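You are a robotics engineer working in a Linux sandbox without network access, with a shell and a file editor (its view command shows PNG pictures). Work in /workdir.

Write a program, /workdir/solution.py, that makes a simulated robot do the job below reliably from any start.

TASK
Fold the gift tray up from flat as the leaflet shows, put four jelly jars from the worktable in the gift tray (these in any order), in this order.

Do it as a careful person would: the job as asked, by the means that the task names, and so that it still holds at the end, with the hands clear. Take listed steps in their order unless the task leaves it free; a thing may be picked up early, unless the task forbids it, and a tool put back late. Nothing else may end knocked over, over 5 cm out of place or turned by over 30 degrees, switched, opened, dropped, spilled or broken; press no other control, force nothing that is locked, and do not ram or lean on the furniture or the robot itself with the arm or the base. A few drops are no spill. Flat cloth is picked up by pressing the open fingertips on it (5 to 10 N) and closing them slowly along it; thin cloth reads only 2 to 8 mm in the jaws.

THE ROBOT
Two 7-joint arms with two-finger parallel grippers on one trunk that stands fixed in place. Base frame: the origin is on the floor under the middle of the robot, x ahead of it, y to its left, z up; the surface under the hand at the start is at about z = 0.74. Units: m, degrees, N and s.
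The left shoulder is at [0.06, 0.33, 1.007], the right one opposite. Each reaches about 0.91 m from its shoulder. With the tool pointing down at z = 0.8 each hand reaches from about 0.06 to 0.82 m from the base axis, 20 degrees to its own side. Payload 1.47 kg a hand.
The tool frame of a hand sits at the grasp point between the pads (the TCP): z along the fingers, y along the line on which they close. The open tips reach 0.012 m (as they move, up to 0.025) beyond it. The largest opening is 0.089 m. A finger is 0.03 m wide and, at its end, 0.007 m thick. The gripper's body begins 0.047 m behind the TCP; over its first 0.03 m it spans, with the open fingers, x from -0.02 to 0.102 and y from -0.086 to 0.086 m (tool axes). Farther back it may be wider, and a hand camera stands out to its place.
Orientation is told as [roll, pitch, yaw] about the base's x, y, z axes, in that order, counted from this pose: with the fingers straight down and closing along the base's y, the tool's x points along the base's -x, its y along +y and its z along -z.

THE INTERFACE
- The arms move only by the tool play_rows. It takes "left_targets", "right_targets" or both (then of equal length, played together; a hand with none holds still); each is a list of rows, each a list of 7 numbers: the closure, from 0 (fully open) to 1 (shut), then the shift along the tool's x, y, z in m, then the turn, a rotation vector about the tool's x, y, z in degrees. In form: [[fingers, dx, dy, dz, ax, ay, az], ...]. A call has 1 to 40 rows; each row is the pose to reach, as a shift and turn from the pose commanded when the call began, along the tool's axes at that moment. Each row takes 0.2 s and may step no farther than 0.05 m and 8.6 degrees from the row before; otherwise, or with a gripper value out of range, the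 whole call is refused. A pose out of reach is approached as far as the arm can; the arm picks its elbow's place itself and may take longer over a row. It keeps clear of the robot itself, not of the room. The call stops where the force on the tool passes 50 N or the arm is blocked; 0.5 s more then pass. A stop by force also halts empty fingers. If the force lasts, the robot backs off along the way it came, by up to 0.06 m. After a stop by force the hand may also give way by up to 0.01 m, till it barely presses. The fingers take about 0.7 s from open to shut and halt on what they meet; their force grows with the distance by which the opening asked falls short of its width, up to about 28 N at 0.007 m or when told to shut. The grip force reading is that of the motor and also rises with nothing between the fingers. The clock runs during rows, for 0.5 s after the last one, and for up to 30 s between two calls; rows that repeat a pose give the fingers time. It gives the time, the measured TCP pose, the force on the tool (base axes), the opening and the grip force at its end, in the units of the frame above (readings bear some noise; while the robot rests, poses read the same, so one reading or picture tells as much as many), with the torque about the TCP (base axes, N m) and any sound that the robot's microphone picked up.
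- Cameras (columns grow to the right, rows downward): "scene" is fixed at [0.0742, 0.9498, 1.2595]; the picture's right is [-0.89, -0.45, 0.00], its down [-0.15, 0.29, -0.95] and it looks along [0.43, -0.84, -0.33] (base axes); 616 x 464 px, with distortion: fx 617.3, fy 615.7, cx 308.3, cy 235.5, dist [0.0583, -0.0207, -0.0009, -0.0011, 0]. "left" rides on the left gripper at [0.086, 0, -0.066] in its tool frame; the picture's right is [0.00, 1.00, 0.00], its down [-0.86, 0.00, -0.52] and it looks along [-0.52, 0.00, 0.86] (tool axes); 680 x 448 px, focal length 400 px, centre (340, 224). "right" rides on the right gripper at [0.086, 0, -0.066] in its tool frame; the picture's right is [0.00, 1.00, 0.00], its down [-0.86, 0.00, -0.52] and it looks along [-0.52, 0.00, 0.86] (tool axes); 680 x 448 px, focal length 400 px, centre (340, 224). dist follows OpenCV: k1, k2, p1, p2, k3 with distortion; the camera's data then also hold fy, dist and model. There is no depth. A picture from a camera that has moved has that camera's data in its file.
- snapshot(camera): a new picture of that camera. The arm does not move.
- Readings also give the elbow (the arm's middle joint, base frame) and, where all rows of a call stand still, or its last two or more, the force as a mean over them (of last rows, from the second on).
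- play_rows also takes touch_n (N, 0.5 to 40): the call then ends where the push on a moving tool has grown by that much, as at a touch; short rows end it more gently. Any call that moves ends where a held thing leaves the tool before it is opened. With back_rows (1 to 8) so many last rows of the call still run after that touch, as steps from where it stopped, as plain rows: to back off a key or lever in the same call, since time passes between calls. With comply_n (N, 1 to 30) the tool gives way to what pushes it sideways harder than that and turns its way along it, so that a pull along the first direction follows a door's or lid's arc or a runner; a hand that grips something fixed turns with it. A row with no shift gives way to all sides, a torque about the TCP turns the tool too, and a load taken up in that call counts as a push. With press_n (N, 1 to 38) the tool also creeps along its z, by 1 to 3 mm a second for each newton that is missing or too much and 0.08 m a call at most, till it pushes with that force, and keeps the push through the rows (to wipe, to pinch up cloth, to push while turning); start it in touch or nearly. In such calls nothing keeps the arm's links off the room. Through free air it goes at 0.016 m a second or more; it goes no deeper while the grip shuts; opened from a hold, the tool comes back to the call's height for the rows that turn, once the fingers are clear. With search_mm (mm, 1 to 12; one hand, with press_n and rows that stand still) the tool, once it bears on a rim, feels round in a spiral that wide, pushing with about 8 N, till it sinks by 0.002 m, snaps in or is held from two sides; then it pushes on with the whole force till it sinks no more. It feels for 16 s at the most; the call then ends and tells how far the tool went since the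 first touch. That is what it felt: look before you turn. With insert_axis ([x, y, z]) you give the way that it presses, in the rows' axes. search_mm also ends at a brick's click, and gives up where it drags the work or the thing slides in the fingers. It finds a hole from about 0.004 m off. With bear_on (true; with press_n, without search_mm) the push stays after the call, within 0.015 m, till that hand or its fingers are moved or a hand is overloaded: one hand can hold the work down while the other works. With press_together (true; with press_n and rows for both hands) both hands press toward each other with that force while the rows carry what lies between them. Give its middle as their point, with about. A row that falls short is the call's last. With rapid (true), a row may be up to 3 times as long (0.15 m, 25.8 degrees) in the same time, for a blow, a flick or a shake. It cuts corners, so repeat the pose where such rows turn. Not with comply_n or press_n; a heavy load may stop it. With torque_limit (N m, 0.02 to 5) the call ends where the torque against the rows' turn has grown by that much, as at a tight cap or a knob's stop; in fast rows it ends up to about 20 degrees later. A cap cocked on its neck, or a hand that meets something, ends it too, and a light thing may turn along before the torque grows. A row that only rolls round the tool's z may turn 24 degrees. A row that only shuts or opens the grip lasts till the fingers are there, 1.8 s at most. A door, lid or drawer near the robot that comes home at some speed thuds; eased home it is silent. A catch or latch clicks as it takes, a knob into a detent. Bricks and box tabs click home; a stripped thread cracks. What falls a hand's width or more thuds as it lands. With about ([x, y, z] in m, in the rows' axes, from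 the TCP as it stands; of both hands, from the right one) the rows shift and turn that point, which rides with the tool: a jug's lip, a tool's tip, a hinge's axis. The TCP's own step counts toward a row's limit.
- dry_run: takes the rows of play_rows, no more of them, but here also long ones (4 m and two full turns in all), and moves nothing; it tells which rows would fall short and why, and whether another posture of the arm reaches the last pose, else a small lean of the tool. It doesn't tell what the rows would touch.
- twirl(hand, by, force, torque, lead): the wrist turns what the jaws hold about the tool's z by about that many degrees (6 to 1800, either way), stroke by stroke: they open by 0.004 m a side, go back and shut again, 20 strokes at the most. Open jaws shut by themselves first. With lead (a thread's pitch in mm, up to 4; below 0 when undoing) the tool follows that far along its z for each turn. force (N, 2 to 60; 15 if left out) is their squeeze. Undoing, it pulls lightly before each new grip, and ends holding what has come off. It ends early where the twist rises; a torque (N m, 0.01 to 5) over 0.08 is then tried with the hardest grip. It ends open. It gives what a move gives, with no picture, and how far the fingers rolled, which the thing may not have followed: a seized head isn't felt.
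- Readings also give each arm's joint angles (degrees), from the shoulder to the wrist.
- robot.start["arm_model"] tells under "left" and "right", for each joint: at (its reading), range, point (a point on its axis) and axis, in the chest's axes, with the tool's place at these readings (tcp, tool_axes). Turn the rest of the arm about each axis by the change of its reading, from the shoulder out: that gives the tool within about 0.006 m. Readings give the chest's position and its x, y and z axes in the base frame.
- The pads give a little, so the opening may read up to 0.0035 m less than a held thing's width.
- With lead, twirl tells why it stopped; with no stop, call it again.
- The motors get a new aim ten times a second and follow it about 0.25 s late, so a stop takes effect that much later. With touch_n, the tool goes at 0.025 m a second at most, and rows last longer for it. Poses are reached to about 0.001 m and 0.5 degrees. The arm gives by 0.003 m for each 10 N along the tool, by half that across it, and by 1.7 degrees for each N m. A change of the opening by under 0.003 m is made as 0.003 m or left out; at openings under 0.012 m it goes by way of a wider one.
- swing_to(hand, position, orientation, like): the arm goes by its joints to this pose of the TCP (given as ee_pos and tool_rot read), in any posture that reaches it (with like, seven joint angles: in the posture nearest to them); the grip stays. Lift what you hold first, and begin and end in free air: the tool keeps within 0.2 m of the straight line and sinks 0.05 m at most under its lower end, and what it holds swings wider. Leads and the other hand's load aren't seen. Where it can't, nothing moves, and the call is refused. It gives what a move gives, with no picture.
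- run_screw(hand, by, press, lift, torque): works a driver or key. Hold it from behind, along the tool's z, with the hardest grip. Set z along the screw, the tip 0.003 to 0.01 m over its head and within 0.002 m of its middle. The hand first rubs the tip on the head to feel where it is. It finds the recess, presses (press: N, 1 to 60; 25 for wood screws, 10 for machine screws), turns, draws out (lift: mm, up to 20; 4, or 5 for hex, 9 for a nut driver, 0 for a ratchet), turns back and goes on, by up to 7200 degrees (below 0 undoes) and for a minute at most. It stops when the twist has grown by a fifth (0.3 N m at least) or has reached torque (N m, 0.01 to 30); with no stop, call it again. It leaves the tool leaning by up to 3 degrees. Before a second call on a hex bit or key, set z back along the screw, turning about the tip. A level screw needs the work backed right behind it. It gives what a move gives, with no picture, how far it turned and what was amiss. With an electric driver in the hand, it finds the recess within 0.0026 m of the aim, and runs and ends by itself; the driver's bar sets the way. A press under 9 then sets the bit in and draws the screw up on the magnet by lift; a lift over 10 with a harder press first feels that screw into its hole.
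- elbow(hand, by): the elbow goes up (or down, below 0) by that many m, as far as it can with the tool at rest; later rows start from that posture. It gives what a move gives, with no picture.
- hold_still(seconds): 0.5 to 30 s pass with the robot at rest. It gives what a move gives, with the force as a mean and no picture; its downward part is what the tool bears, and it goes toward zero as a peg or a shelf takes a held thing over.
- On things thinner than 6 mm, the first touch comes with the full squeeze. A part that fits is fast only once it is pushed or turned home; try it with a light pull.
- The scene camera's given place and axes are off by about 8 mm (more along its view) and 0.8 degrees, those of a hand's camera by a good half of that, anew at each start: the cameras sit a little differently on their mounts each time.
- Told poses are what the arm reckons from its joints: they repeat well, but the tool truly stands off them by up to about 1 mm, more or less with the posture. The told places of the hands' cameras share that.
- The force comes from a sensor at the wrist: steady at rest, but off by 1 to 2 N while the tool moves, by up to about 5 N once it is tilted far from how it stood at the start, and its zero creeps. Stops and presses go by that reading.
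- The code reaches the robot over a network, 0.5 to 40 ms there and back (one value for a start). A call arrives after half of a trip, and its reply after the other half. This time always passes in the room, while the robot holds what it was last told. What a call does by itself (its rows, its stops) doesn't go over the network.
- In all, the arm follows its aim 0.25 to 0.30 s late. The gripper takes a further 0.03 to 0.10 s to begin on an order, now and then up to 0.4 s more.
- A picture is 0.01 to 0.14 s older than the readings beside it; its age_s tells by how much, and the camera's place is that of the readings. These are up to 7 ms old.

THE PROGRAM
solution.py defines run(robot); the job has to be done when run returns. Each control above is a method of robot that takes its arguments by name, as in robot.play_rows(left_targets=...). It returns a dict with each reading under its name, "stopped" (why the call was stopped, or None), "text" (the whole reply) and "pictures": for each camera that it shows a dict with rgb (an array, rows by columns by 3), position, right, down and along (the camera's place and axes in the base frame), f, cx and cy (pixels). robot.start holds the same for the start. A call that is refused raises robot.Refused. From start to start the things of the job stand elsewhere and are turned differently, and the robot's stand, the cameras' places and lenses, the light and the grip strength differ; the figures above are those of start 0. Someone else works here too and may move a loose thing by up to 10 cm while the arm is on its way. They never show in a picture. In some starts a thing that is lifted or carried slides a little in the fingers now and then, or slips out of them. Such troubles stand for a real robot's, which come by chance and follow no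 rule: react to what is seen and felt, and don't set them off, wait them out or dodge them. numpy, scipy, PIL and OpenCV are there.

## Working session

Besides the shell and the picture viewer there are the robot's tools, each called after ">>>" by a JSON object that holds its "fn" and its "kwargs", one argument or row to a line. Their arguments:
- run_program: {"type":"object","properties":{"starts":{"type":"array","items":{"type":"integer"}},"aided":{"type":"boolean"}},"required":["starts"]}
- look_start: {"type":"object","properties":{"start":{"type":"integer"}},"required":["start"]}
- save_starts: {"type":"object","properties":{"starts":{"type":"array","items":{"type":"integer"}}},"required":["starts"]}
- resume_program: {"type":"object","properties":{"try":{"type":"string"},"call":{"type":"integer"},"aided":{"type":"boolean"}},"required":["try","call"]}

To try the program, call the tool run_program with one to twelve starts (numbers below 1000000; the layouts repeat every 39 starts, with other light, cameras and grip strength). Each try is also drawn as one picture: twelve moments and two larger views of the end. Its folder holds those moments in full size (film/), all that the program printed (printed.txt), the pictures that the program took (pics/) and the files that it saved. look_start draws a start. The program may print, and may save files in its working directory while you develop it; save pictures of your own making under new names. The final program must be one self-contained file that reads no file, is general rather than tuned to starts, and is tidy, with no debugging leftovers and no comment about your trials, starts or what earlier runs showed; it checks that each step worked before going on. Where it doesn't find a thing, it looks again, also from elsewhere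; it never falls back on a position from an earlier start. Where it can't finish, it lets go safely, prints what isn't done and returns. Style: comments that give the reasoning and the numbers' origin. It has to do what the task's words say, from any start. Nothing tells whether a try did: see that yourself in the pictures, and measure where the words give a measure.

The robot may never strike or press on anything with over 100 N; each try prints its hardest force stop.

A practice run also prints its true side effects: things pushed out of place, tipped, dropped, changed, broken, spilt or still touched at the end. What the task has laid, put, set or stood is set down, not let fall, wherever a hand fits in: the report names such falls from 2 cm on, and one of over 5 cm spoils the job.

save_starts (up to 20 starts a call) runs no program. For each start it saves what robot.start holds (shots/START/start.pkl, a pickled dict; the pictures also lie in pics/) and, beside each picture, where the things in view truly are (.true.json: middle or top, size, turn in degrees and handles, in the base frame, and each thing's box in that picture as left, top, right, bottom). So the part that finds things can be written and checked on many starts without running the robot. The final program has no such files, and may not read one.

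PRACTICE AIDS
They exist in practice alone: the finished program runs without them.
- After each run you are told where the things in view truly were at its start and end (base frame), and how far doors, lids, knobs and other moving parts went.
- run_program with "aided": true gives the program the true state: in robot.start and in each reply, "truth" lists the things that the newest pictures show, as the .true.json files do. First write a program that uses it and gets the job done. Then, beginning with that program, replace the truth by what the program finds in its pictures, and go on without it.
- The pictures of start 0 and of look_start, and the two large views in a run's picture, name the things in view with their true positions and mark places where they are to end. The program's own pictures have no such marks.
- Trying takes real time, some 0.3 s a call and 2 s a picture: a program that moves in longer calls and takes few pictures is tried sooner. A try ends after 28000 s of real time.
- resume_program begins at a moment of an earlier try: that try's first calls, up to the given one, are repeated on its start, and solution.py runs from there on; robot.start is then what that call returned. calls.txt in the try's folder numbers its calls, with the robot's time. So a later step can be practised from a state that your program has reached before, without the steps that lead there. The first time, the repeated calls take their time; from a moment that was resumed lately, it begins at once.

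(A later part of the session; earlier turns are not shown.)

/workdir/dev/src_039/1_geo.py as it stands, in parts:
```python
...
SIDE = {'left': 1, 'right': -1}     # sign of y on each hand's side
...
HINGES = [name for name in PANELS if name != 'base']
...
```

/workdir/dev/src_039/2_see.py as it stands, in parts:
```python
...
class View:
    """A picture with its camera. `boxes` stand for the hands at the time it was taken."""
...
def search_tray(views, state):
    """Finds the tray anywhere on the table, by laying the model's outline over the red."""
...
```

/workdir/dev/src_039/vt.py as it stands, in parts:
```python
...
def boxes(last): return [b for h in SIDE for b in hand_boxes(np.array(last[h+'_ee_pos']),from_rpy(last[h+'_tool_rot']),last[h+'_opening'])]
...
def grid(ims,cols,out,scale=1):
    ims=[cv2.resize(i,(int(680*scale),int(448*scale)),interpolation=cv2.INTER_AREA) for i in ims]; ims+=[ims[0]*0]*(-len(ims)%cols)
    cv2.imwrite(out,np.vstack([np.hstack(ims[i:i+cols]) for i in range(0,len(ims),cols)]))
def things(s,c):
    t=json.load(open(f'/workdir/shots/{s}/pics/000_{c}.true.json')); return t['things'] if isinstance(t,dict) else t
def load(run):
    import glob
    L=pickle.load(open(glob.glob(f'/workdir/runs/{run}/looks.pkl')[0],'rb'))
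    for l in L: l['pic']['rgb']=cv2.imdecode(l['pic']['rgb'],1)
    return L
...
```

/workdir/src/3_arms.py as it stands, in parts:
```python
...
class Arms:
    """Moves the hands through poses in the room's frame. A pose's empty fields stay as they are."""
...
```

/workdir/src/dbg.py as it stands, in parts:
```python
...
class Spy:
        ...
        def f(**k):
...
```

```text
truly, at the start (base frame, m): gift tray middle [0.538, 0.031, 0.741], turned -107.0 degrees; jelly jar middle [0.74, 0.035, 0.768], turned -113.0 degrees; gift tray inside top [0.542, 0.03, 0.743], turned -107.0 degrees; jelly jar middle [0.744, -0.121, 0.768], turned -93.0 degrees; jelly jar middle [0.726, -0.041, 0.768], turned -84.0 degrees; jelly jar middle [0.738, 0.162, 0.768], turned -89.0 degrees; gift tray right inner wall middle [0.483, -0.155, 0.741], turned to 0.0 degrees (shut 90.0, open 0.0); gift tray right wall top middle [0.491, -0.127, 0.741], turned to 0.0 degrees (shut 90.0, open 0.0); gift tray right outer wall middle [0.5, -0.098, 0.741], turned to 0.0 degrees (shut 90.0, open 0.0); gift tray right front ear middle [0.412, -0.071, 0.741], turned to 0.0 degrees (shut 90.0, open 0.0); gift tray right back ear middle [0.588, -0.124, 0.741], turned to 0.0 degrees (shut 90.0, open 0.0); gift tray front wall middle [0.449, 0.058, 0.741], turned to 0.0 degrees (shut 90.0, open 0.0); gift tray left front ear middle [0.489, 0.186, 0.741], turned to 0.0 degrees (shut 90.0, open 0.0); gift tray back wall middle [0.628, 0.005, 0.741], turned to 0.0 degrees (shut 90.0, open 0.0); gift tray left outer wall middle [0.577, 0.161, 0.741], turned to 0.0 degrees (shut 90.0, open 0.0); gift tray left wall top middle [0.585, 0.189, 0.741], turned to 0.0 degrees (shut 90.0, open 0.0)
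truly, at the end (base frame, m): gift tray middle [0.473, 0.011, 0.741], turned -90.0 degrees; jelly jar middle [0.506, 0.053, 0.771], turned -80.0 degrees; gift tray inside top [0.477, 0.011, 0.743], turned -90.0 degrees; jelly jar middle [0.504, -0.032, 0.771], turned -84.0 degrees; jelly jar middle [0.455, 0.053, 0.771], turned -109.0 degrees; jelly jar middle [0.454, -0.033, 0.771], turned -88.0 degrees; gift tray left wall top middle [0.474, 0.116, 0.794], turned to 93.7 degrees (shut 90.0, open 0.0); gift tray right wall top middle [0.473, -0.095, 0.794], turned to 92.9 degrees (shut 90.0, open 0.0); gift tray left outer wall middle [0.474, 0.119, 0.768], turned to 89.5 degrees (shut 90.0, open 0.0); gift tray right outer wall middle [0.473, -0.098, 0.768], turned to 89.5 degrees (shut 90.0, open 0.0); gift tray left inner wall middle [0.474, 0.112, 0.768], turned to 85.5 degrees (shut 90.0, open 0.0); gift tray right inner wall middle [0.473, -0.091, 0.768], turned to 86.3 degrees (shut 90.0, open 0.0); gift tray left back ear middle [0.511, 0.116, 0.767], turned to 89.6 degrees (shut 90.0, open 0.0); gift tray right back ear middle [0.51, -0.094, 0.767], turned to 89.6 degrees (shut 90.0, open 0.0); gift tray front wall middle [0.407, 0.011, 0.768], turned to 89.4 degrees (shut 90.0, open 0.0); chew tower leaflet middle [0.681, -0.47, 0.873], turned 90.0 degrees
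truly, parts that move: gift tray right inner wall turns from 90 (shut) to 0 (open) degrees: 0 at the start, 0 to 108.2 on the way, 86.3 at the end; gift tray right wall top turns from 90 (shut) to 0 (open) degrees: 0 at the start, 0 to 98.5 on the way, 92.9 at the end; gift tray right outer wall turns from 90 (shut) to 0 (open) degrees: 0 at the start, 0 to 90.5 on the way, 89.5 at the end; gift tray right front ear turns from 90 (shut) to 0 (open) degrees: 0 at the start, -66.4 to 147.9 on the way, 89.6 at the end; gift tray right back ear turns from 90 (shut) to 0 (open) degrees: 0 at the start, -75.5 to 146.3 on the way, 89.6 at the end; gift tray front wall turns from 90 (shut) to 0 (open) degrees: 0 at the start, 0 to 157 on the way, 89.4 at the end; gift tray left front ear turns from 90 (shut) to 0 (open) degrees: 0 at the start, -66.4 to 150.7 on the way, 89.6 at the end; gift tray back wall turns from 90 (shut) to 0 (open) degrees: 0 at the start, 0 to 159.9 on the way, 89.4 at the end
END 375 calls; odd: []

start 68: the program ran to its end; ended at 971 s after 407 calls; force stops 0; side effects: none; picture: runs/041_start68/film.png
truly, at the start (base frame, m): gift tray middle [0.512, -0.005, 0.741], turned -92.0 degrees; jelly jar middle [0.717, -0.097, 0.768], turned -98.0 degrees; gift tray inside top [0.516, -0.005, 0.743], turned -92.0 degrees; jelly jar middle [0.741, 0.098, 0.768], turned -102.0 degrees; jelly jar middle [0.722, 0.177, 0.768], turned -82.0 degrees; jelly jar middle [0.734, -0.006, 0.768], turned -78.0 degrees; gift tray right front ear middle [0.416, -0.137, 0.741], turned to 0.0 degrees (shut 90.0, open 0.0); gift tray right wall top middle [0.507, -0.17, 0.741], turned to 0.0 degrees (shut 90.0, open 0.0); gift tray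 right outer wall middle [0.508, -0.14, 0.741], turned to 0.0 degrees (shut 90.0, open 0.0); gift tray right inner wall middle [0.506, -0.199, 0.741], turned to 0.0 degrees (shut 90.0, open 0.0); gift tray left front ear middle [0.425, 0.132, 0.741], turned to 0.0 degrees (shut 90.0, open 0.0); gift tray left inner wall middle [0.519, 0.189, 0.741], turned to 0.0 degrees (shut 90.0, open 0.0); gift tray left wall top middle [0.518, 0.159, 0.741], turned to 0.0 degrees (shut 90.0, open 0.0); gift tray left outer wall middle [0.517, 0.13, 0.741], turned to 0.0 degrees (shut 90.0, open 0.0); gift tray front wall middle [0.419, -0.002, 0.741], turned to 0.0 degrees (shut 90.0, open 0.0); gift tray right back ear middle [0.6, -0.143, 0.741], turned to 0.0 degrees (shut 90.0, open 0.0)
truly, at the end (base frame, m): gift tray middle [0.475, 0.009, 0.741], turned -90.0 degrees; jelly jar middle [0.507, 0.052, 0.771], turned -89.0 degrees; gift tray inside top [0.479, 0.009, 0.743], turned -90.0 degrees; jelly jar middle [0.507, -0.033, 0.771], turned -80.0 degrees; jelly jar middle [0.456, 0.051, 0.771], turned -73.0 degrees; jelly jar middle [0.456, -0.033, 0.771], turned -97.0 degrees; gift tray right wall top middle [0.475, -0.096, 0.794], turned to 93.7 degrees (shut 90.0, open 0.0); gift tray left wall top middle [0.474, 0.114, 0.794], turned to 92.7 degrees (shut 90.0, open 0.0); gift tray right outer wall middle [0.475, -0.099, 0.768], turned to 89.5 degrees (shut 90.0, open 0.0); gift tray left outer wall middle [0.474, 0.118, 0.768], turned to 89.5 degrees (shut 90.0, open 0.0); gift tray right inner wall middle [0.475, -0.092, 0.768], turned to 85.5 degrees (shut 90.0, open 0.0); gift tray left inner wall middle [0.475, 0.111, 0.768], turned to 86.5 degrees (shut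 90.0, open 0.0); gift tray right back ear middle [0.513, -0.096, 0.767], turned to 89.6 degrees (shut 90.0, open 0.0); gift tray left back ear middle [0.512, 0.114, 0.767], turned to 89.6 degrees (shut 90.0, open 0.0); chew tower leaflet middle [0.681, -0.47, 0.873], turned 90.0 degrees; gift tray front wall middle [0.408, 0.009, 0.768], turned to 89.7 degrees (shut 90.0, open 0.0)
truly, parts that move: gift tray right front ear turns from 90 (shut) to 0 (open) degrees: 0 at the start, -71.3 to 146.9 on the way, 89.6 at the end; gift tray right wall top turns from 90 (shut) to 0 (open) degrees: 0 at the start, 0 to 99.4 on the way, 93.7 at the end; gift tray right outer wall turns from 90 (shut) to 0 (open) degrees: 0 at the start, 0 to 90.5 on the way, 89.5 at the end; gift tray right inner wall turns from 90 (shut) to 0 (open) degrees: 0 at the start, 0 to 100.4 on the way, 85.5 at the end; gift tray left front ear turns from 90 (shut) to 0 (open) degrees: 0 at the start, -71.3 to 150 on the way, 89.6 at the end; gift tray left inner wall turns from 90 (shut) to 0 (open) degrees: 0 at the start, 0 to 109.3 on the way, 86.5 at the end; gift tray left wall top turns from 90 (shut) to 0 (open) degrees: 0 at the start, 0 to 99.2 on the way, 92.7 at the end; gift tray left outer wall turns from 90 (shut) to 0 (open) degrees: 0 at the start, 0 to 90.5 on the way, 89.5 at the end
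END 407 calls; odd: ['334 pick l [] in r']

start 69: the program ran to its end; ended at 907 s after 367 calls; force stops 0; side effects: none; picture: runs/041_start69/film.png
truly, at the start (base frame, m): gift tray middle [0.486, -0.047, 0.741], turned -98.0 degrees; jelly jar middle [0.736, -0.147, 0.768], turned -120.0 degrees; gift tray inside top [0.49, -0.048, 0.743], turned -98.0 degrees; jelly jar middle [0.725, 0.045, 0.768], turned -79.0 degrees; jelly jar middle [0.697, 0.118, 0.768], turned -61.0 degrees; jelly jar middle [0.717, -0.036, 0.768], turned -63.0 degrees; gift tray right outer wall middle [0.468, -0.181, 0.741], turned to 0.0 degrees (shut 90.0, open 0.0); gift tray right wall top middle [0.464, -0.211, 0.741], turned to 0.0 degrees (shut 90.0, open 0.0); gift tray right front ear middle [0.377, -0.168, 0.741], turned to 0.0 degrees (shut 90.0, open 0.0); gift tray left front ear middle [0.413, 0.098, 0.741], turned to 0.0 degrees (shut 90.0, open 0.0); gift tray right inner wall middle [0.46, -0.24, 0.741], turned to 0.0 degrees (shut 90.0, open 0.0); gift tray left wall top middle [0.508, 0.116, 0.741], turned to 0.0 degrees (shut 90.0, open 0.0); gift tray left inner wall middle [0.512, 0.145, 0.741], turned to 0.0 degrees (shut 90.0, open 0.0); gift tray left outer wall middle [0.504, 0.087, 0.741], turned to 0.0 degrees (shut 90.0, open 0.0); gift tray right back ear middle [0.559, -0.193, 0.741], turned to 0.0 degrees (shut 90.0, open 0.0); gift tray front wall middle [0.394, -0.035, 0.741], turned to 0.0 degrees (shut 90.0, open 0.0)
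truly, at the end (base frame, m): gift tray middle [0.471, 0.009, 0.741], turned -90.0 degrees; jelly jar middle [0.502, 0.051, 0.771], turned -65.0 degrees; gift tray inside top [0.475, 0.009, 0.743], turned -90.0 degrees; jelly jar middle [0.503, -0.034, 0.771], turned -58.0 degrees; jelly jar middle [0.451, 0.051, 0.771], turned -73.0 degrees; jelly jar middle [0.452, -0.034, 0.771], turned -95.0 degrees; gift tray left wall top middle [0.47, 0.114, 0.794], turned to 92.6 degrees (shut 90.0, open 0.0); gift tray right wall top middle [0.472, -0.096, 0.794], turned to 93.5 degrees (shut 90.0, open 0.0); gift tray right front ear middle [0.435, -0.096, 0.767], turned to 89.6 degrees (shut 90.0, open 0.0); gift tray left outer wall middle [0.47, 0.118, 0.768], turned to 89.5 degrees (shut 90.0, open 0.0); gift tray right outer wall middle [0.472, -0.099, 0.768], turned to 89.5 degrees (shut 90.0, open 0.0); gift tray left inner wall middle [0.47, 0.111, 0.768], turned to 86.6 degrees (shut 90.0, open 0.0); gift tray right inner wall middle [0.472, -0.092, 0.768], turned to 85.7 degrees (shut 90.0, open 0.0); gift tray front wall middle [0.404, 0.009, 0.768], turned to 89.4 degrees (shut 90.0, open 0.0); chew tower leaflet middle [0.681, -0.47, 0.873], turned 90.0 degrees; gift tray back wall middle [0.538, 0.01, 0.768], turned to 90.2 degrees (shut 90.0, open 0.0)
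truly, parts that move: gift tray right outer wall turns from 90 (shut) to 0 (open) degrees: 0 at the start, 0 to 90.5 on the way, 89.5 at the end; gift tray right wall top turns from 90 (shut) to 0 (open) degrees: 0 at the start, 0 to 98.8 on the way, 93.5 at the end; gift tray right front ear turns from 90 (shut) to 0 (open) degrees: 0 at the start, -55.1 to 150.3 on the way, 89.6 at the end; gift tray left front ear turns from 90 (shut) to 0 (open) degrees: 0 at the start, -55.1 to 151 on the way, 89.6 at the end; gift tray right inner wall turns from 90 (shut) to 0 (open) degrees: 0 at the start, 0 to 108.5 on the way, 85.7 at the end; gift tray left wall top turns from 90 (shut) to 0 (open) degrees: 0 at the start, 0 to 98.8 on the way, 92.6 at the end; gift tray left inner wall turns from 90 (shut) to 0 (open) degrees: 0 at the start, 0 to 108.7 on the way, 86.6 at the end; gift tray left outer wall turns from 90 (shut) to 0 (open) degrees: 0 at the start, 0 to 90.5 on the way, 89.5 at the end
END 367 calls; odd: []

start 71: the program ran to its end; ended at 943 s after 383 calls; force stops 0; side effects: none; picture: runs/041_start71/film.png
truly, at the start (base frame, m): gift tray middle [0.503, -0.05, 0.741], turned 71.0 degrees; jelly jar middle [0.73, -0.112, 0.768], turned -111.0 degrees; gift tray inside top [0.5, -0.049, 0.743], turned 71.0 degrees; jelly jar middle [0.7, 0.166, 0.768], turned -86.0 degrees; jelly jar middle [0.721, -0.037, 0.768], turned -108.0 degrees; jelly jar middle [0.751, 0.066, 0.768], turned -111.0 degrees; gift tray right inner wall middle [0.566, 0.133, 0.741], turned to 0.0 degrees (shut 90.0, open 0.0); gift tray right wall top middle [0.557, 0.106, 0.741], turned to 0.0 degrees (shut 90.0, open 0.0); gift tray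 right outer wall middle [0.547, 0.077, 0.741], turned to 0.0 degrees (shut 90.0, open 0.0); gift tray right front ear middle [0.634, 0.047, 0.741], turned to 0.0 degrees (shut 90.0, open 0.0); gift tray right back ear middle [0.46, 0.107, 0.741], turned to 0.0 degrees (shut 90.0, open 0.0); gift tray left inner wall middle [0.44, -0.234, 0.741], turned to 0.0 degrees (shut 90.0, open 0.0); gift tray left wall top middle [0.45, -0.206, 0.741], turned to 0.0 degrees (shut 90.0, open 0.0); gift tray left outer wall middle [0.46, -0.178, 0.741], turned to 0.0 degrees (shut 90.0, open 0.0); gift tray left back ear middle [0.373, -0.148, 0.741], turned to 0.0 degrees (shut 90.0, open 0.0); gift tray left front ear middle [0.547, -0.207, 0.741], turned to 0.0 degrees (shut 90.0, open 0.0)
truly, at the end (base frame, m): gift tray middle [0.471, 0.01, 0.741], turned 90.0 degrees; jelly jar middle [0.504, 0.052, 0.771], turned -81.0 degrees; gift tray inside top [0.467, 0.01, 0.743], turned 90.0 degrees; jelly jar middle [0.504, -0.032, 0.771], turned -103.0 degrees; jelly jar middle [0.452, 0.053, 0.771], turned -101.0 degrees; jelly jar middle [0.452, -0.033, 0.771], turned -106.0 degrees; gift tray left wall top middle [0.471, -0.095, 0.794], turned to 94.0 degrees (shut 90.0, open 0.0); gift tray right wall top middle [0.472, 0.115, 0.794], turned to 92.7 degrees (shut 90.0, open 0.0); gift tray left outer wall middle [0.471, -0.099, 0.768], turned to 89.5 degrees (shut 90.0, open 0.0); gift tray right outer wall middle [0.472, 0.118, 0.768], turned to 89.5 degrees (shut 90.0, open 0.0); gift tray left inner wall middle [0.471, -0.091, 0.768], turned to 85.3 degrees (shut 90.0, open 0.0); gift tray right inner wall middle [0.472, 0.111, 0.768], turned to 86.5 degrees (shut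 90.0, open 0.0); gift tray left front ear middle [0.508, -0.095, 0.767], turned to 89.6 degrees (shut 90.0, open 0.0); gift tray right front ear middle [0.509, 0.115, 0.767], turned to 89.6 degrees (shut 90.0, open 0.0); chew tower leaflet middle [0.681, -0.47, 0.873], turned 90.0 degrees; gift tray back wall middle [0.405, 0.01, 0.768], turned to 89.5 degrees (shut 90.0, open 0.0)
truly, parts that move: gift tray right inner wall turns from 90 (shut) to 0 (open) degrees: 0 at the start, 0 to 108.5 on the way, 86.5 at the end; gift tray right wall top turns from 90 (shut) to 0 (open) degrees: 0 at the start, 0 to 98.5 on the way, 92.7 at the end; gift tray right outer wall turns from 90 (shut) to 0 (open) degrees: 0 at the start, 0 to 90.5 on the way, 89.5 at the end; gift tray right front ear turns from 90 (shut) to 0 (open) degrees: 0 at the start, -65.5 to 149.5 on the way, 89.6 at the end; gift tray right back ear turns from 90 (shut) to 0 (open) degrees: 0 at the start, -64 to 150.8 on the way, 89.6 at the end; gift tray left inner wall turns from 90 (shut) to 0 (open) degrees: 0 at the start, 0 to 100.4 on the way, 85.3 at the end; gift tray left wall top turns from 90 (shut) to 0 (open) degrees: 0 at the start, 0 to 98.5 on the way, 94 at the end; gift tray left outer wall turns from 90 (shut) to 0 (open) degrees: 0 at the start, 0 to 90.5 on the way, 89.5 at the end
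END 383 calls; odd: []
```

```bash
cd /workdir && cp -r src dev/src_041
for d in runs/041_*; do echo $d su$(grep -c '^survey' $d/log.txt) pi$(grep -c '^pick' $d/log.txt) ro$(grep -c '^roll_end' $d/log.txt) la$(grep -c 'land.*False' $d/log.txt) $(grep -o 'thud' $d/log.txt); done; for r in 60 64 68; do echo == $r; grep -E '^(survey|pick|  !)' runs/041_start$r/log.txt | cut -c1-150; done; echo; cut -c1-130 runs/041_start64/log.txt | head -60
```

```text
runs/041_start54 su1 pi4 ro2 la0
runs/041_start59 su1 pi4 ro2 la0
runs/041_start60 su1 pi4 ro3 la0
runs/041_start61 su1 pi4 ro2 la0
runs/041_start62 su1 pi4 ro3 la0
runs/041_start63 su1 pi4 ro2 la0
runs/041_start64 su2 pi5 ro3 la0
runs/041_start66 su1 pi4 ro3 la0
runs/041_start67 su1 pi4 ro2 la0
runs/041_start68 su2 pi5 ro3 la0
runs/041_start69 su1 pi4 ro2 la0
runs/041_start71 su1 pi4 ro3 la0
== 60
  ! 255 roll_end l [] in row 1 (left hand): the held thing left the tool; the comman [1.0, 0.9, 0.1]
survey 334 [[0.818, -0.038], [0.822, 0.138], [0.854, 0.058], [0.889, 0.211]]
pick['left', -5, 52] 342-348 t=875 ->True o0.0395
pick['left', -5, 28] 357-363 t=899 ->True o0.0395
pick['left', -10, 44] 372-378 t=923 ->True o0.0391
pick['left', -5, 44] 387-393 t=947 ->True o0.0391
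== 64
  ! 324 slide l [] in row 3 (left hand): the held thing left the tool; the comman [0.4, 0.1, -0.1]
survey 331 [[0.685, -0.007], [0.688, -0.077], [0.689, 0.098], [0.69, -0.156]]
pick['left', 0, 28] 338-343 t=884 ->False o0.0000
survey 345 [[0.656, 0.057], [0.688, -0.077], [0.689, 0.099], [0.69, -0.157]]
pick['left', 40, 28] 352-358 t=906 ->True o0.0397
pick['left', -5, 28] 367-373 t=931 ->True o0.0397
pick['left', -5, 28] 382-388 t=955 ->True o0.0397
pick['left', -10, 32] 397-403 t=980 ->True o0.0397
== 68
survey 321 [[0.716, -0.096], [0.721, 0.176], [0.733, -0.005], [0.74, 0.098]]
  ! 334 pick l [] in row 5 (left hand): the held thing left the tool; the comman [0.1, 0.3, 0.1]
pick['left', -5, 28] 328-335 t=859 ->False o0.0000
survey 337 [[0.718, -0.095], [0.721, 0.176], [0.733, -0.005], [0.74, 0.098]]
pick['left', -20, 28] 344-350 t=880 ->True o0.0400
pick['left', -5, 28] 359-365 t=904 ->True o0.0396
pick['left', -5, 28] 374-380 t=928 ->True o0.0400
pick['left', -5, 28] 389-395 t=951 ->True o0.0396

edge [ 0.3264 -0.2291]
   . 11 l 1.00/301 sb194 y17 t-4.4 
   . land 14 1.00/107 True
   . 20 l 1.00/294 sb62 y14 t1.7 
cal left [ 2.9  0.2 -9.4  2.7 -3.2 -2.7] sb64 y12 t1.7 
cal right [ 1.4 -1.2 -3.4  4.4 -5.9 -9.1] sb64 y13 t2.0 
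edge [ 0.3242 -0.1688]
prepare[] 0-50 t=79 ->None sb67 y13 t2.0 
   . 53 l 1.00/309 sb67 y12 t1.8 
   . land 56 1.00/110 True
   . 62 l 1.00/306 sb37 y9 t-0.3 
   . land 65 1.00/107 True
   . 71 l 0.99/310 sb33 y9 t-0.2 
   . land 74 1.00/157 True
   . 79 r 0.99/216 sb33 y7 t0.2 
   . 92 l 0.96/300 sb34 y12 t-1.7 w+26
crease_back_wall[] 50-92 t=155 ->None sb34 y12 t-1.7 w+26
   . 95 l 0.91/286 sb34 y12 t-1.7 w+27
   . land 98 1.00/109 True
   . 104 l 0.99/306 sb34 y12 t-0.6 w+26
   . land 107 1.00/143 True
   . 112 r 0.98/181 sb32 y11 t-0.0 w+27
   . 120 r 0.99/174 sb39 y11 t1.5 w-62 w+26
   . 132 r 0.99/193 sb38 y11 t2.0 w-95 e---38 w+26
fold_wall[-1] 92-132 t=255 ->None sb38 y11 t2.0 w-95 e---38 e-+-38 w+26
   . 142 r 0.97/343 sb40 y11 t1.4 w-93 e---38 e-+-38 w+13 e+-3
   . 156 r 0.98/367 sb39 y11 t1.3 w-94 e---38 e-+-38 w+95 e+--38 e++3
fold_wall[1] 132-156 t=336 ->None sb39 y11 t1.3 w-94 e---38 e-+-38 w+95 e+--38 e++-38
   . 165 r 0.94/359 sb40 y10 t1.3 w-93 e---38 e-+-38 w+90 e+-90 e++-38
fold_ear['right', 1] 156-165 t=378 ->None sb40 y10 t1.3 w-93 e---38 e-+-38 w+90 e+-90 e++-38
   . 174 r 0.96/357 sb40 y11 t1.5 w-88 e--88 e-+-38 w+89 e+-90 e++-38
fold_ear['right', -1] 165-174 t=421 ->None sb40 y11 t1.5 w-88 e--88 e-+-38 w+89 e+-90 e++-38
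   . 182 r 0.99/594 sb35 y14 t2.1 w-90 e--87 e-+-38 w+88 e+-90 e++-36
   . land 185 1.00/278 True
   . 191 r 0.99/583 sb33 y14 t0.8 w-90 e--87 e-+-38 w+88 e+-90 e++-36
   . land 194 0.99/317 True
   . 199 l 0.98/372 sb35 y14 t0.9 w-88 e--87 e-+-39 w+89 e+-90 e++-39
   . 208 l 0.91/338 sb34 y15 t0.9 w-89 e--87 e-+-38 w+89 e+-90 e++93
fold_ear['left', 1] 174-208 t=507 ->None sb34 y15 t0.9 w-89 e--87 e-+-38 w+89 e+-90 e++93
   . 217 l 0.94/329 sb34 y15 t1.0 w-89 e--87 e-+90 w+89 e+-90 e++91
fold_ear['left', -1] 208-217 t=550 ->None sb34 y15 t1.0 w-89 e--87 e-+90 w+89 e+-90 e++91
raise_end['left'] 217-225 t=593 ->None o0.0499
   . 227 l 0.94/411 sb35 y14 t0.6 w-89 e--87 e-+89 w+89 e+-90 e++90 o+52 t+46 i+4
roll_end['left'] 227-241 t=634 ->True o0.0275
  heard 244 click, click
press_tabs['left'] 241-246 t=642 ->None o0.0000
   . 248 l 0.95/209 sb35 y15 t0.6 w-89 e--87 e-+89 w+89 e+-90 e++90 o+89 t+94 i+86
fold_end['left'] 217-248 t=643 ->None sb35 y15 t0.6 w-89 e--87 e-+89 w+89 e+-90 e++90 o+90 t+94 i+86
   . 256 l 0.99/480 sb33 y13 t0.5 w-90 e--87 e-+89 w+87 e+-90 e++90 o+89 t+94 i+87
   . land 259 1.00/205 True
   . 264 r 0.95/361 sb34 y13 t0.2 w-89 e--88 e-+89 w+89 e+-89 e++90 o+89 t+94 i+87
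raise_end['right'] 264-272 t=728 ->None o0.0506
   . 274 r 0.97/417 sb35 y13 t0.8 w-88 e--87 e-+89 w+89 e+-89 e++90 o-53 t-46 i-2 o+89 t+94 i+87
roll_end['right'] 274-288 t=769 ->False o0.0355
   . 290 r 0.97/191 sb35 y14 t1.0 w-88 e--87 e-+89 w+90 e+-89 e++90 o-89 t-93 i-86 o+89 t+94 i+87
roll_end['right'] 290-304 t=810 ->True o0.0275
  heard 307 click, click
press_tabs['right'] 304-309 t=818 ->None o0.0000
   . 311 r 0.97/197 sb35 y14 t0.9 w-88 e--87 e-+89 w+91 e+-89 e++90 o-90 t-94 i-86 o+89 t+94 i+87
fold_end['right'] 248-311 t=819 ->None sb35 y14 t0.9 w-88 e--87 e-+89 w+91 e+-89 e++90 o-90 t-94 i-86 o+89 t+94 i+87
```

View /workdir/runs/041_start68/film.png

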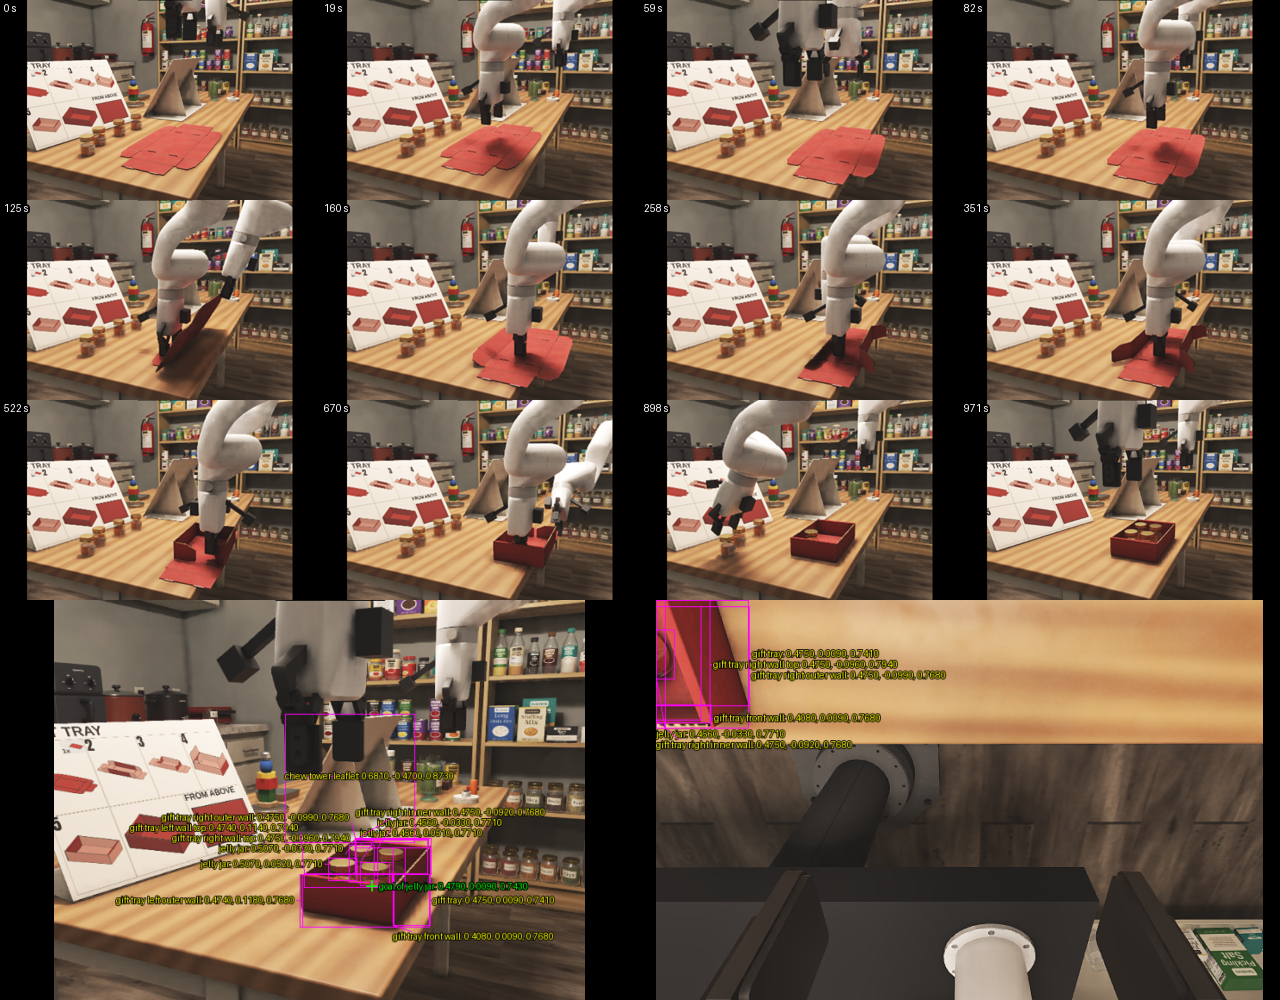

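>>> {"fn": "save_starts", "kwargs": {
  "starts": [2000,2001,2002,2003,2004,2005,2006,2007,2008,2009,2010,2011,2012,2013,2014,2015,2016,2017,2018,2019]
}}

```text
shots/2000: start.pkl, pics/000_scene.true.json, pics/000_right.true.json, pics/000_left.true.json
shots/2001: start.pkl, pics/000_scene.true.json, pics/000_right.true.json, pics/000_left.true.json
shots/2002: start.pkl, pics/000_scene.true.json, pics/000_right.true.json, pics/000_left.true.json
shots/2003: start.pkl, pics/000_scene.true.json, pics/000_right.true.json, pics/000_left.true.json
shots/2004: start.pkl, pics/000_scene.true.json, pics/000_right.true.json, pics/000_left.true.json
shots/2005: start.pkl, pics/000_scene.true.json, pics/000_right.true.json, pics/000_left.true.json
shots/2006: start.pkl, pics/000_scene.true.json, pics/000_right.true.json, pics/000_left.true.json
shots/2007: start.pkl, pics/000_scene.true.json, pics/000_right.true.json, pics/000_left.true.json
shots/2008: start.pkl, pics/000_scene.true.json, pics/000_right.true.json, pics/000_left.true.json
shots/2009: start.pkl, pics/000_scene.true.json, pics/000_right.true.json, pics/000_left.true.json
shots/2010: start.pkl, pics/000_scene.true.json, pics/000_right.true.json, pics/000_left.true.json
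shots/2011: start.pkl, pics/000_scene.true.json, pics/000_right.true.json, pics/000_left.true.json
shots/2012: start.pkl, pics/000_scene.true.json, pics/000_right.true.json, pics/000_left.true.json
shots/2013: start.pkl, pics/000_scene.true.json, pics/000_right.true.json, pics/000_left.true.json
shots/2014: start.pkl, pics/000_scene.true.json, pics/000_right.true.json, pics/000_left.true.json
shots/2015: start.pkl, pics/000_scene.true.json, pics/000_right.true.json, pics/000_left.true.json
shots/2016: start.pkl, pics/000_scene.true.json, pics/000_right.true.json, pics/000_left.true.json
shots/2017: start.pkl, pics/000_scene.true.json, pics/000_right.true.json, pics/000_left.true.json
shots/2018: start.pkl, pics/000_scene.true.json, pics/000_right.true.json, pics/000_left.true.json
shots/2019: start.pkl, pics/000_scene.true.json, pics/000_right.true.json, pics/000_left.true.json
```

>>> {"fn": "save_starts", "kwargs": {
  "starts": [2020,2021,2022,2023,2024,2025,2026,2027,2028,2029,2030,2031,2032,2033,2034,2035,2036,2037,2038,2039]
}}

```text
shots/2020: start.pkl, pics/000_scene.true.json, pics/000_right.true.json, pics/000_left.true.json
shots/2021: start.pkl, pics/000_scene.true.json, pics/000_right.true.json, pics/000_left.true.json
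shots/2022: start.pkl, pics/000_scene.true.json, pics/000_right.true.json, pics/000_left.true.json
shots/2023: start.pkl, pics/000_scene.true.json, pics/000_right.true.json, pics/000_left.true.json
shots/2024: start.pkl, pics/000_scene.true.json, pics/000_right.true.json, pics/000_left.true.json
shots/2025: start.pkl, pics/000_scene.true.json, pics/000_right.true.json, pics/000_left.true.json
shots/2026: start.pkl, pics/000_scene.true.json, pics/000_right.true.json, pics/000_left.true.json
shots/2027: start.pkl, pics/000_scene.true.json, pics/000_right.true.json, pics/000_left.true.json
shots/2028: start.pkl, pics/000_scene.true.json, pics/000_right.true.json, pics/000_left.true.json
shots/2029: start.pkl, pics/000_scene.true.json, pics/000_right.true.json, pics/000_left.true.json
shots/2030: start.pkl, pics/000_scene.true.json, pics/000_right.true.json, pics/000_left.true.json
shots/2031: start.pkl, pics/000_scene.true.json, pics/000_right.true.json, pics/000_left.true.json
shots/2032: start.pkl, pics/000_scene.true.json, pics/000_right.true.json, pics/000_left.true.json
shots/2033: start.pkl, pics/000_scene.true.json, pics/000_right.true.json, pics/000_left.true.json
shots/2034: start.pkl, pics/000_scene.true.json, pics/000_right.true.json, pics/000_left.true.json
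shots/2035: start.pkl, pics/000_scene.true.json, pics/000_right.true.json, pics/000_left.true.json
shots/2036: start.pkl, pics/000_scene.true.json, pics/000_right.true.json, pics/000_left.true.json
shots/2037: start.pkl, pics/000_scene.true.json, pics/000_right.true.json, pics/000_left.true.json
shots/2038: start.pkl, pics/000_scene.true.json, pics/000_right.true.json, pics/000_left.true.json
shots/2039: start.pkl, pics/000_scene.true.json, pics/000_right.true.json, pics/000_left.true.json
```

>>> {"fn": "save_starts", "kwargs": {
  "starts": [2040,2041,2042,2043,2044,2045,2046,2047,2048,2049,2050,2051,2052,2053,2054,2055,2056,2057,2058,2059]
}}

```text
shots/2040: start.pkl, pics/000_scene.true.json, pics/000_right.true.json, pics/000_left.true.json
shots/2041: start.pkl, pics/000_scene.true.json, pics/000_right.true.json, pics/000_left.true.json
shots/2042: start.pkl, pics/000_scene.true.json, pics/000_right.true.json, pics/000_left.true.json
shots/2043: start.pkl, pics/000_scene.true.json, pics/000_right.true.json, pics/000_left.true.json
shots/2044: start.pkl, pics/000_scene.true.json, pics/000_right.true.json, pics/000_left.true.json
shots/2045: start.pkl, pics/000_scene.true.json, pics/000_right.true.json, pics/000_left.true.json
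shots/2046: start.pkl, pics/000_scene.true.json, pics/000_right.true.json, pics/000_left.true.json
shots/2047: start.pkl, pics/000_scene.true.json, pics/000_right.true.json, pics/000_left.true.json
shots/2048: start.pkl, pics/000_scene.true.json, pics/000_right.true.json, pics/000_left.true.json
shots/2049: start.pkl, pics/000_scene.true.json, pics/000_right.true.json, pics/000_left.true.json
shots/2050: start.pkl, pics/000_scene.true.json, pics/000_right.true.json, pics/000_left.true.json
shots/2051: start.pkl, pics/000_scene.true.json, pics/000_right.true.json, pics/000_left.true.json
shots/2052: start.pkl, pics/000_scene.true.json, pics/000_right.true.json, pics/000_left.true.json
shots/2053: start.pkl, pics/000_scene.true.json, pics/000_right.true.json, pics/000_left.true.json
shots/2054: start.pkl, pics/000_scene.true.json, pics/000_right.true.json, pics/000_left.true.json
shots/2055: start.pkl, pics/000_scene.true.json, pics/000_right.true.json, pics/000_left.true.json
shots/2056: start.pkl, pics/000_scene.true.json, pics/000_right.true.json, pics/000_left.true.json
shots/2057: start.pkl, pics/000_scene.true.json, pics/000_right.true.json, pics/000_left.true.json
shots/2058: start.pkl, pics/000_scene.true.json, pics/000_right.true.json, pics/000_left.true.json
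shots/2059: start.pkl, pics/000_scene.true.json, pics/000_right.true.json, pics/000_left.true.json
```

>>> {"fn": "save_starts", "kwargs": {
  "starts": [2060,2061,2062,2063,2064,2065,2066,2067,2068,2069,2070,2071,2072,2073,2074,2075,2076,2077,2078,2079]
}}

```text
shots/2060: start.pkl, pics/000_scene.true.json, pics/000_right.true.json, pics/000_left.true.json
shots/2061: start.pkl, pics/000_scene.true.json, pics/000_right.true.json, pics/000_left.true.json
shots/2062: start.pkl, pics/000_scene.true.json, pics/000_right.true.json, pics/000_left.true.json
shots/2063: start.pkl, pics/000_scene.true.json, pics/000_right.true.json, pics/000_left.true.json
shots/2064: start.pkl, pics/000_scene.true.json, pics/000_right.true.json, pics/000_left.true.json
shots/2065: start.pkl, pics/000_scene.true.json, pics/000_right.true.json, pics/000_left.true.json
shots/2066: start.pkl, pics/000_scene.true.json, pics/000_right.true.json, pics/000_left.true.json
shots/2067: start.pkl, pics/000_scene.true.json, pics/000_right.true.json, pics/000_left.true.json
shots/2068: start.pkl, pics/000_scene.true.json, pics/000_right.true.json, pics/000_left.true.json
shots/2069: start.pkl, pics/000_scene.true.json, pics/000_right.true.json, pics/000_left.true.json
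shots/2070: start.pkl, pics/000_scene.true.json, pics/000_right.true.json, pics/000_left.true.json
shots/2071: start.pkl, pics/000_scene.true.json, pics/000_right.true.json, pics/000_left.true.json
shots/2072: start.pkl, pics/000_scene.true.json, pics/000_right.true.json, pics/000_left.true.json
shots/2073: start.pkl, pics/000_scene.true.json, pics/000_right.true.json, pics/000_left.true.json
shots/2074: start.pkl, pics/000_scene.true.json, pics/000_right.true.json, pics/000_left.true.json
shots/2075: start.pkl, pics/000_scene.true.json, pics/000_right.true.json, pics/000_left.true.json
shots/2076: start.pkl, pics/000_scene.true.json, pics/000_right.true.json, pics/000_left.true.json
shots/2077: start.pkl, pics/000_scene.true.json, pics/000_right.true.json, pics/000_left.true.json
shots/2078: start.pkl, pics/000_scene.true.json, pics/000_right.true.json, pics/000_left.true.json
shots/2079: start.pkl, pics/000_scene.true.json, pics/000_right.true.json, pics/000_left.true.json
```

```bash
cd /workdir && cat src/t_start.py
```

```text
exec(open('/workdir/src/vt.py').read())
from multiprocessing import Pool
def one(s):
    S=pickle.load(open(f'/workdir/shots/{s}/start.pkl','rb')); t0=time.time()
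    views=[View(c,S['pictures'][c],boxes(S),np.zeros(6)) for c in ('scene','left','right')]
    tr=truth_state({x['name']:x for x in things(s,'scene')}); st=search_tray(views,{k:0 for k in HINGES})
    e=np.array([st[k]-tr[k] for k in ('x','y','turn')])*(1000,1000,1); out='%d %.1fs err %s'%(s,time.time()-t0,np.round(e))
    J=np.array([x['centre'][:2] for c in ('scene','left','right') for x in things(s,c) if x['name']=='jelly jar'])
    for v in views[1:]:
        out+=' | '+' '.join('%.0f'%(1000*np.linalg.norm(J-p,axis=1).min()) for p in find_lids(v))
    return out
cv2.setNumThreads(1)
print('\n'.join(Pool(2).map(one,range(39))))
```

```bash
cd /workdir && cat > dev/s1.py <<'EOF'
exec(open('/workdir/src/vt.py').read())
from multiprocessing import Pool
import glob
def one(s):
    S=pickle.load(open(f'/workdir/shots/{s}/start.pkl','rb'))
    views=[View(c,S['pictures'][c],boxes(S),np.zeros(6)) for c in ('scene','left','right')]
    T={x['name']:x for c in ('left','right','scene') for x in things(s,c)}
    g=T['gift tray']; tr=dict(x=g['centre'][0],y=g['centre'][1],turn=(g['yaw']+180)%180-90)
    st=search_tray(views,{k:0 for k in HINGES})
    e=np.array([st[k]-tr[k] for k in ('x','y','turn')])*(1000,1000,1)
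    br=[np.median(S['pictures'][c]['rgb'].reshape(-1,3),0) for c in ('left','right')]
    sat=[(S['pictures'][c]['rgb'][...,0]>=253).mean() for c in ('left','right')]
    return s,e,[tr[k] for k in ('x','y','turn')],[S[h+'_joint angles'] for h in SIDE],[S[h+'_ee_pos'] for h in SIDE],[S[h+'_tool_rot'] for h in SIDE],br,sat
cv2.setNumThreads(1)
ids=sorted(int(f.split('/')[-1]) for f in glob.glob('/workdir/shots/*'))
R=Pool(2).map(one,ids); pickle.dump(R,open('/workdir/dev/s1.pkl','wb'))
E=np.array([r[1] for r in R]); print(len(R),'max err',np.abs(E).max(0),'rms',E.std(0))
for r in R:
    if np.hypot(*r[1][:2])>22 or abs(r[1][2])>5: print('bad',r[0],r[1])
P=np.array([r[2] for r in R]); print('pose',P.min(0),P.max(0))
for k,h in enumerate(SIDE):
    Q=np.array([r[3][k] for r in R]); X=np.array([r[4][k] for r in R]); O=np.array([r[5][k] for r in R])
    print(h,Q.min(0),Q.max(0),X.min(0),X.max(0),np.abs(O).max(0))
    for r in R:
        q=r[3][k]
        if q[6]>0 or q[6]<-168 or abs(q[0])>135 or abs(q[2])>115: print('  odd',r[0],r[0]%39,np.round(q),r[4][k])
print('sat',sorted([(round(max(r[7]),2),r[0]) for r in R])[-10:])
print('dark',sorted([(min(b.sum() for b in r[6]),r[0]) for r in R])[:6])
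EOF
time python3 dev/s1.py
```

```text
140 max err [ 7.5  11.25  2.  ] rms [3.0123 2.9925 0.7499]
pose [  0.486  -0.144 -39.   ] [ 0.639  0.195 34.   ]
left [ -91.6  -48.6  -97.5   92.   -48.8   63.7 -161.4] [131.1  31.1 103.6 129.5  31.9  94.3 160.1] [0.3652 0.0869 0.9731] [0.6108 0.3454 1.0832] [0.4 0.2 0.5]
  odd 54 15 [-67. -36.  60. 129.  32.  74. 158.] [0.4516, 0.2967, 0.9799]
  odd 2022 33 [-55. -28.  44. 126.  20.  75. 160.] [0.4416, 0.3454, 1.0201]
right [ -74.3  -46.2  -89.4   94.   -44.6   64.5 -158.1] [117.4  43.4  96.3 129.4  28.3  90.2 162.5] [ 0.3669 -0.3783  0.9717] [ 0.5954 -0.045   1.0829] [0.2 0.1 0.3]
  odd 2023 34 [-64. -38.  49. 124.  28.  84. 155.] [0.4286, -0.3184, 1.0459]
  odd 2062 34 [-60. -16.  48. 122.  13.  70. 162.] [0.4783, -0.3783, 1.0022]
sat [(np.float64(0.37), 27), (np.float64(0.38), 2046), (np.float64(0.39), 2038), (np.float64(0.39), 2077), (np.float64(0.4), 2010), (np.float64(0.42), 2004), (np.float64(0.43), 2008), (np.float64(0.45), 2009), (np.float64(0.52), 2026), (np.float64(0.63), 2037)]
dark [(np.float64(217.0), 2006), (np.float64(226.0), 8), (np.float64(242.0), 6), (np.float64(255.0), 21), (np.float64(255.0), 33), (np.float64(259.0), 2049)]
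real	1m10.793s
user	2m8.881s
sys	0m2.230s
```

```bash
cd /workdir && cat > dev/s2.py <<'EOF'
exec(open('/workdir/src/vt.py').read())
ims=[]
for s in (2037,2026,2006):
    S=pickle.load(open(f'/workdir/shots/{s}/start.pkl','rb'))
    ims+=[S['pictures'][c]['rgb'][...,::-1].copy() for c in ('scene','left','right')]
grid(ims,3,'dev/o.png',0.6)
R=pickle.load(open('dev/s1.pkl','rb'))
for k in (0,1): print(sorted([(r[4][k][0],r[4][k][1],r[4][k][2],r[0],r[0]%39) for r in R])[-4:])
print(sorted([(r[2][0],r[0]) for r in R])[-3:],sorted([(r[2][1],r[0]) for r in R])[:3],sorted([(r[2][1],r[0]) for r in R])[-3:])
EOF
python3 dev/s2.py
```

```text
[(0.5801, 0.2729, 0.9951, 5, 5), (0.5889, 0.2171, 0.9758, 1017, 3), (0.6036, 0.1983, 0.9732, 2015, 26), (0.6108, 0.2454, 0.9923, 2032, 4)]
[(0.5888, -0.2047, 0.9864, 2048, 20), (0.5901, -0.2515, 0.9862, 8, 8), (0.5932, -0.2242, 0.9873, 2030, 2), (0.5954, -0.2705, 0.99, 2012, 23)]
[(0.639, 1008), (0.639, 2022), (0.639, 2061)] [(-0.144, 34), (-0.144, 1009), (-0.144, 2023)] [(0.195, 1011), (0.195, 2025), (0.195, 2064)]
```

View /workdir/dev/o.png

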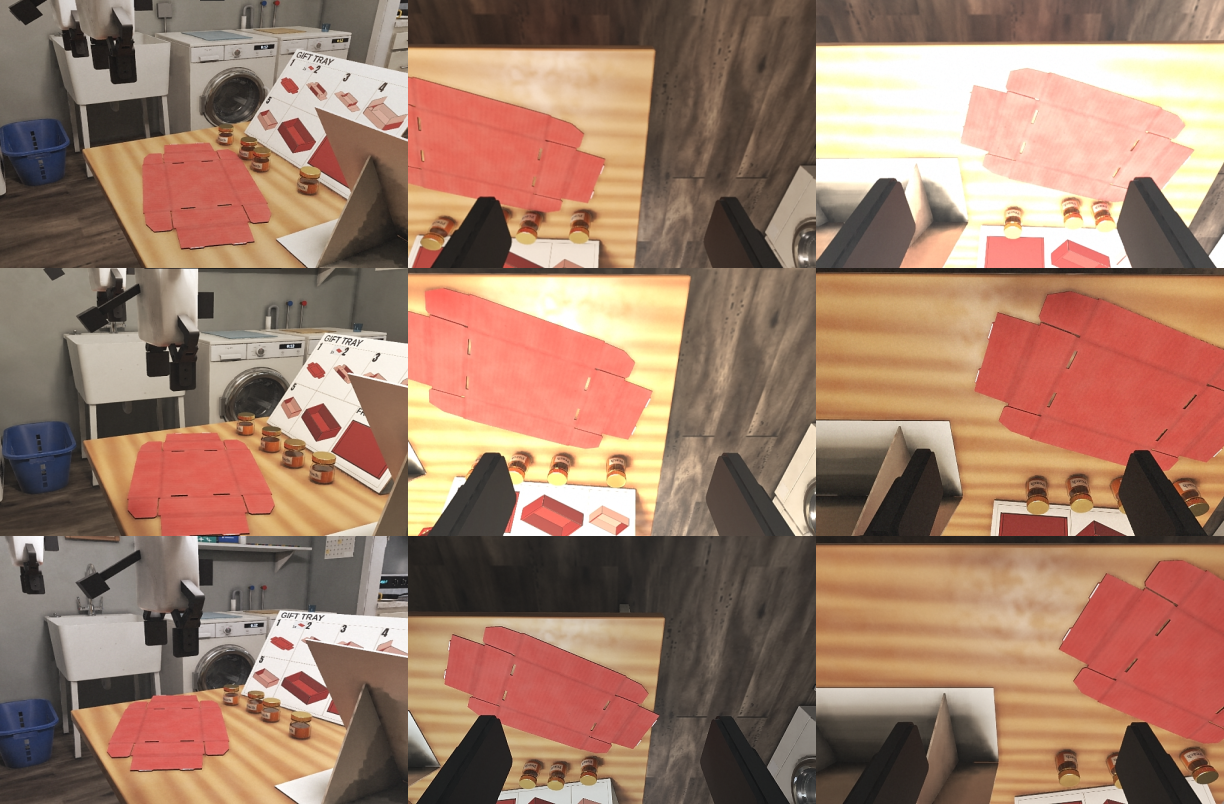

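```bash
cd /workdir && python3 - <<'EOF'
import pickle
R=pickle.load(open('runs/041_start68/raw.pkl','rb'))
for n,st,c,h,k,rep in R:
    if 331<=n<=336: print(n,st,rep['t'],rep['left_ee_pos'],rep['left_opening'],rep['left_finger_force'],rep['stopped'],rep.get('heard'))
EOF
python3 - <<'EOF'
# brightness from picture to picture within runs
exec(open('/workdir/src/vt.py').read())
for r in ('041_start60','041_start68','041_start54'):
    L=load(r)
    for c in ('left','right'):
        print(r,c,[int(np.percentile(l['pic']['rgb'][...,1],85)) for l in L if l['cam']==c])
EOF
```

```text
331 pick 853.0 [0.7172, -0.0979, 0.8311] 0.0555 0.0 None None
332 pick 855.4 [0.7163, -0.0973, 0.7866] 0.0555 0.0 None None
333 pick 856.7 [0.7165, -0.0971, 0.7865] 0.04 27.7 None None
334 pick 858.2 [0.7173, -0.0971, 0.8649] 0.0 20.7 stopped in row 5 (left hand): the held thing left the tool; the commanded pose is now the measured one None
335 pick 859.2 [0.7163, -0.097, 0.8646] 0.0 20.5 None None
336  860.5 [0.7173, -0.0977, 0.864] 0.0555 0.1 None None
041_start60 left [154, 98, 102, 92, 98, 97, 160, 174, 160, 154, 118, 104, 92, 103, 102, 164, 98, 103, 106, 103, 92, 104, 95, 161, 163, 177, 167, 162, 166, 152, 154, 159, 141, 169, 166, 181, 184, 196, 175, 177, 177, 185, 193, 183, 189, 193, 188, 218, 165, 178]
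041_start60 right [183, 109, 173, 175, 165, 173, 144, 152, 100, 135, 146, 159, 169, 160, 178, 173, 123, 140, 102, 118, 161, 179, 183]
041_start68 left [173, 123, 120, 106, 102, 117, 162, 185, 154, 162, 106, 103, 108, 120, 111, 179, 102, 111, 102, 99, 111, 164, 174, 176, 171, 177, 176, 154, 170, 149, 172, 182, 194, 204, 214, 209, 186, 201, 191, 185, 194, 173, 199, 186, 179, 207, 178, 191, 185, 196, 197]
041_start68 right [175, 108, 178, 171, 192, 171, 147, 154, 106, 152, 158, 165, 173, 178, 191, 192, 131, 139, 127, 116, 177, 171, 198, 199]
041_start54 left [153, 99, 99, 95, 98, 95, 154, 182, 151, 145, 86, 96, 99, 92, 89, 167, 97, 91, 86, 97, 96, 159, 169, 166, 167, 166, 134, 150, 142, 136, 151, 164, 180, 198, 176, 193, 165, 175, 195, 173, 158, 166, 172, 181, 189, 184, 187]
041_start54 right [183, 105, 173, 162, 182, 175, 149, 158, 100, 159, 157, 156, 175, 181, 168, 164, 114, 135, 108, 103, 195, 170, 195]
```

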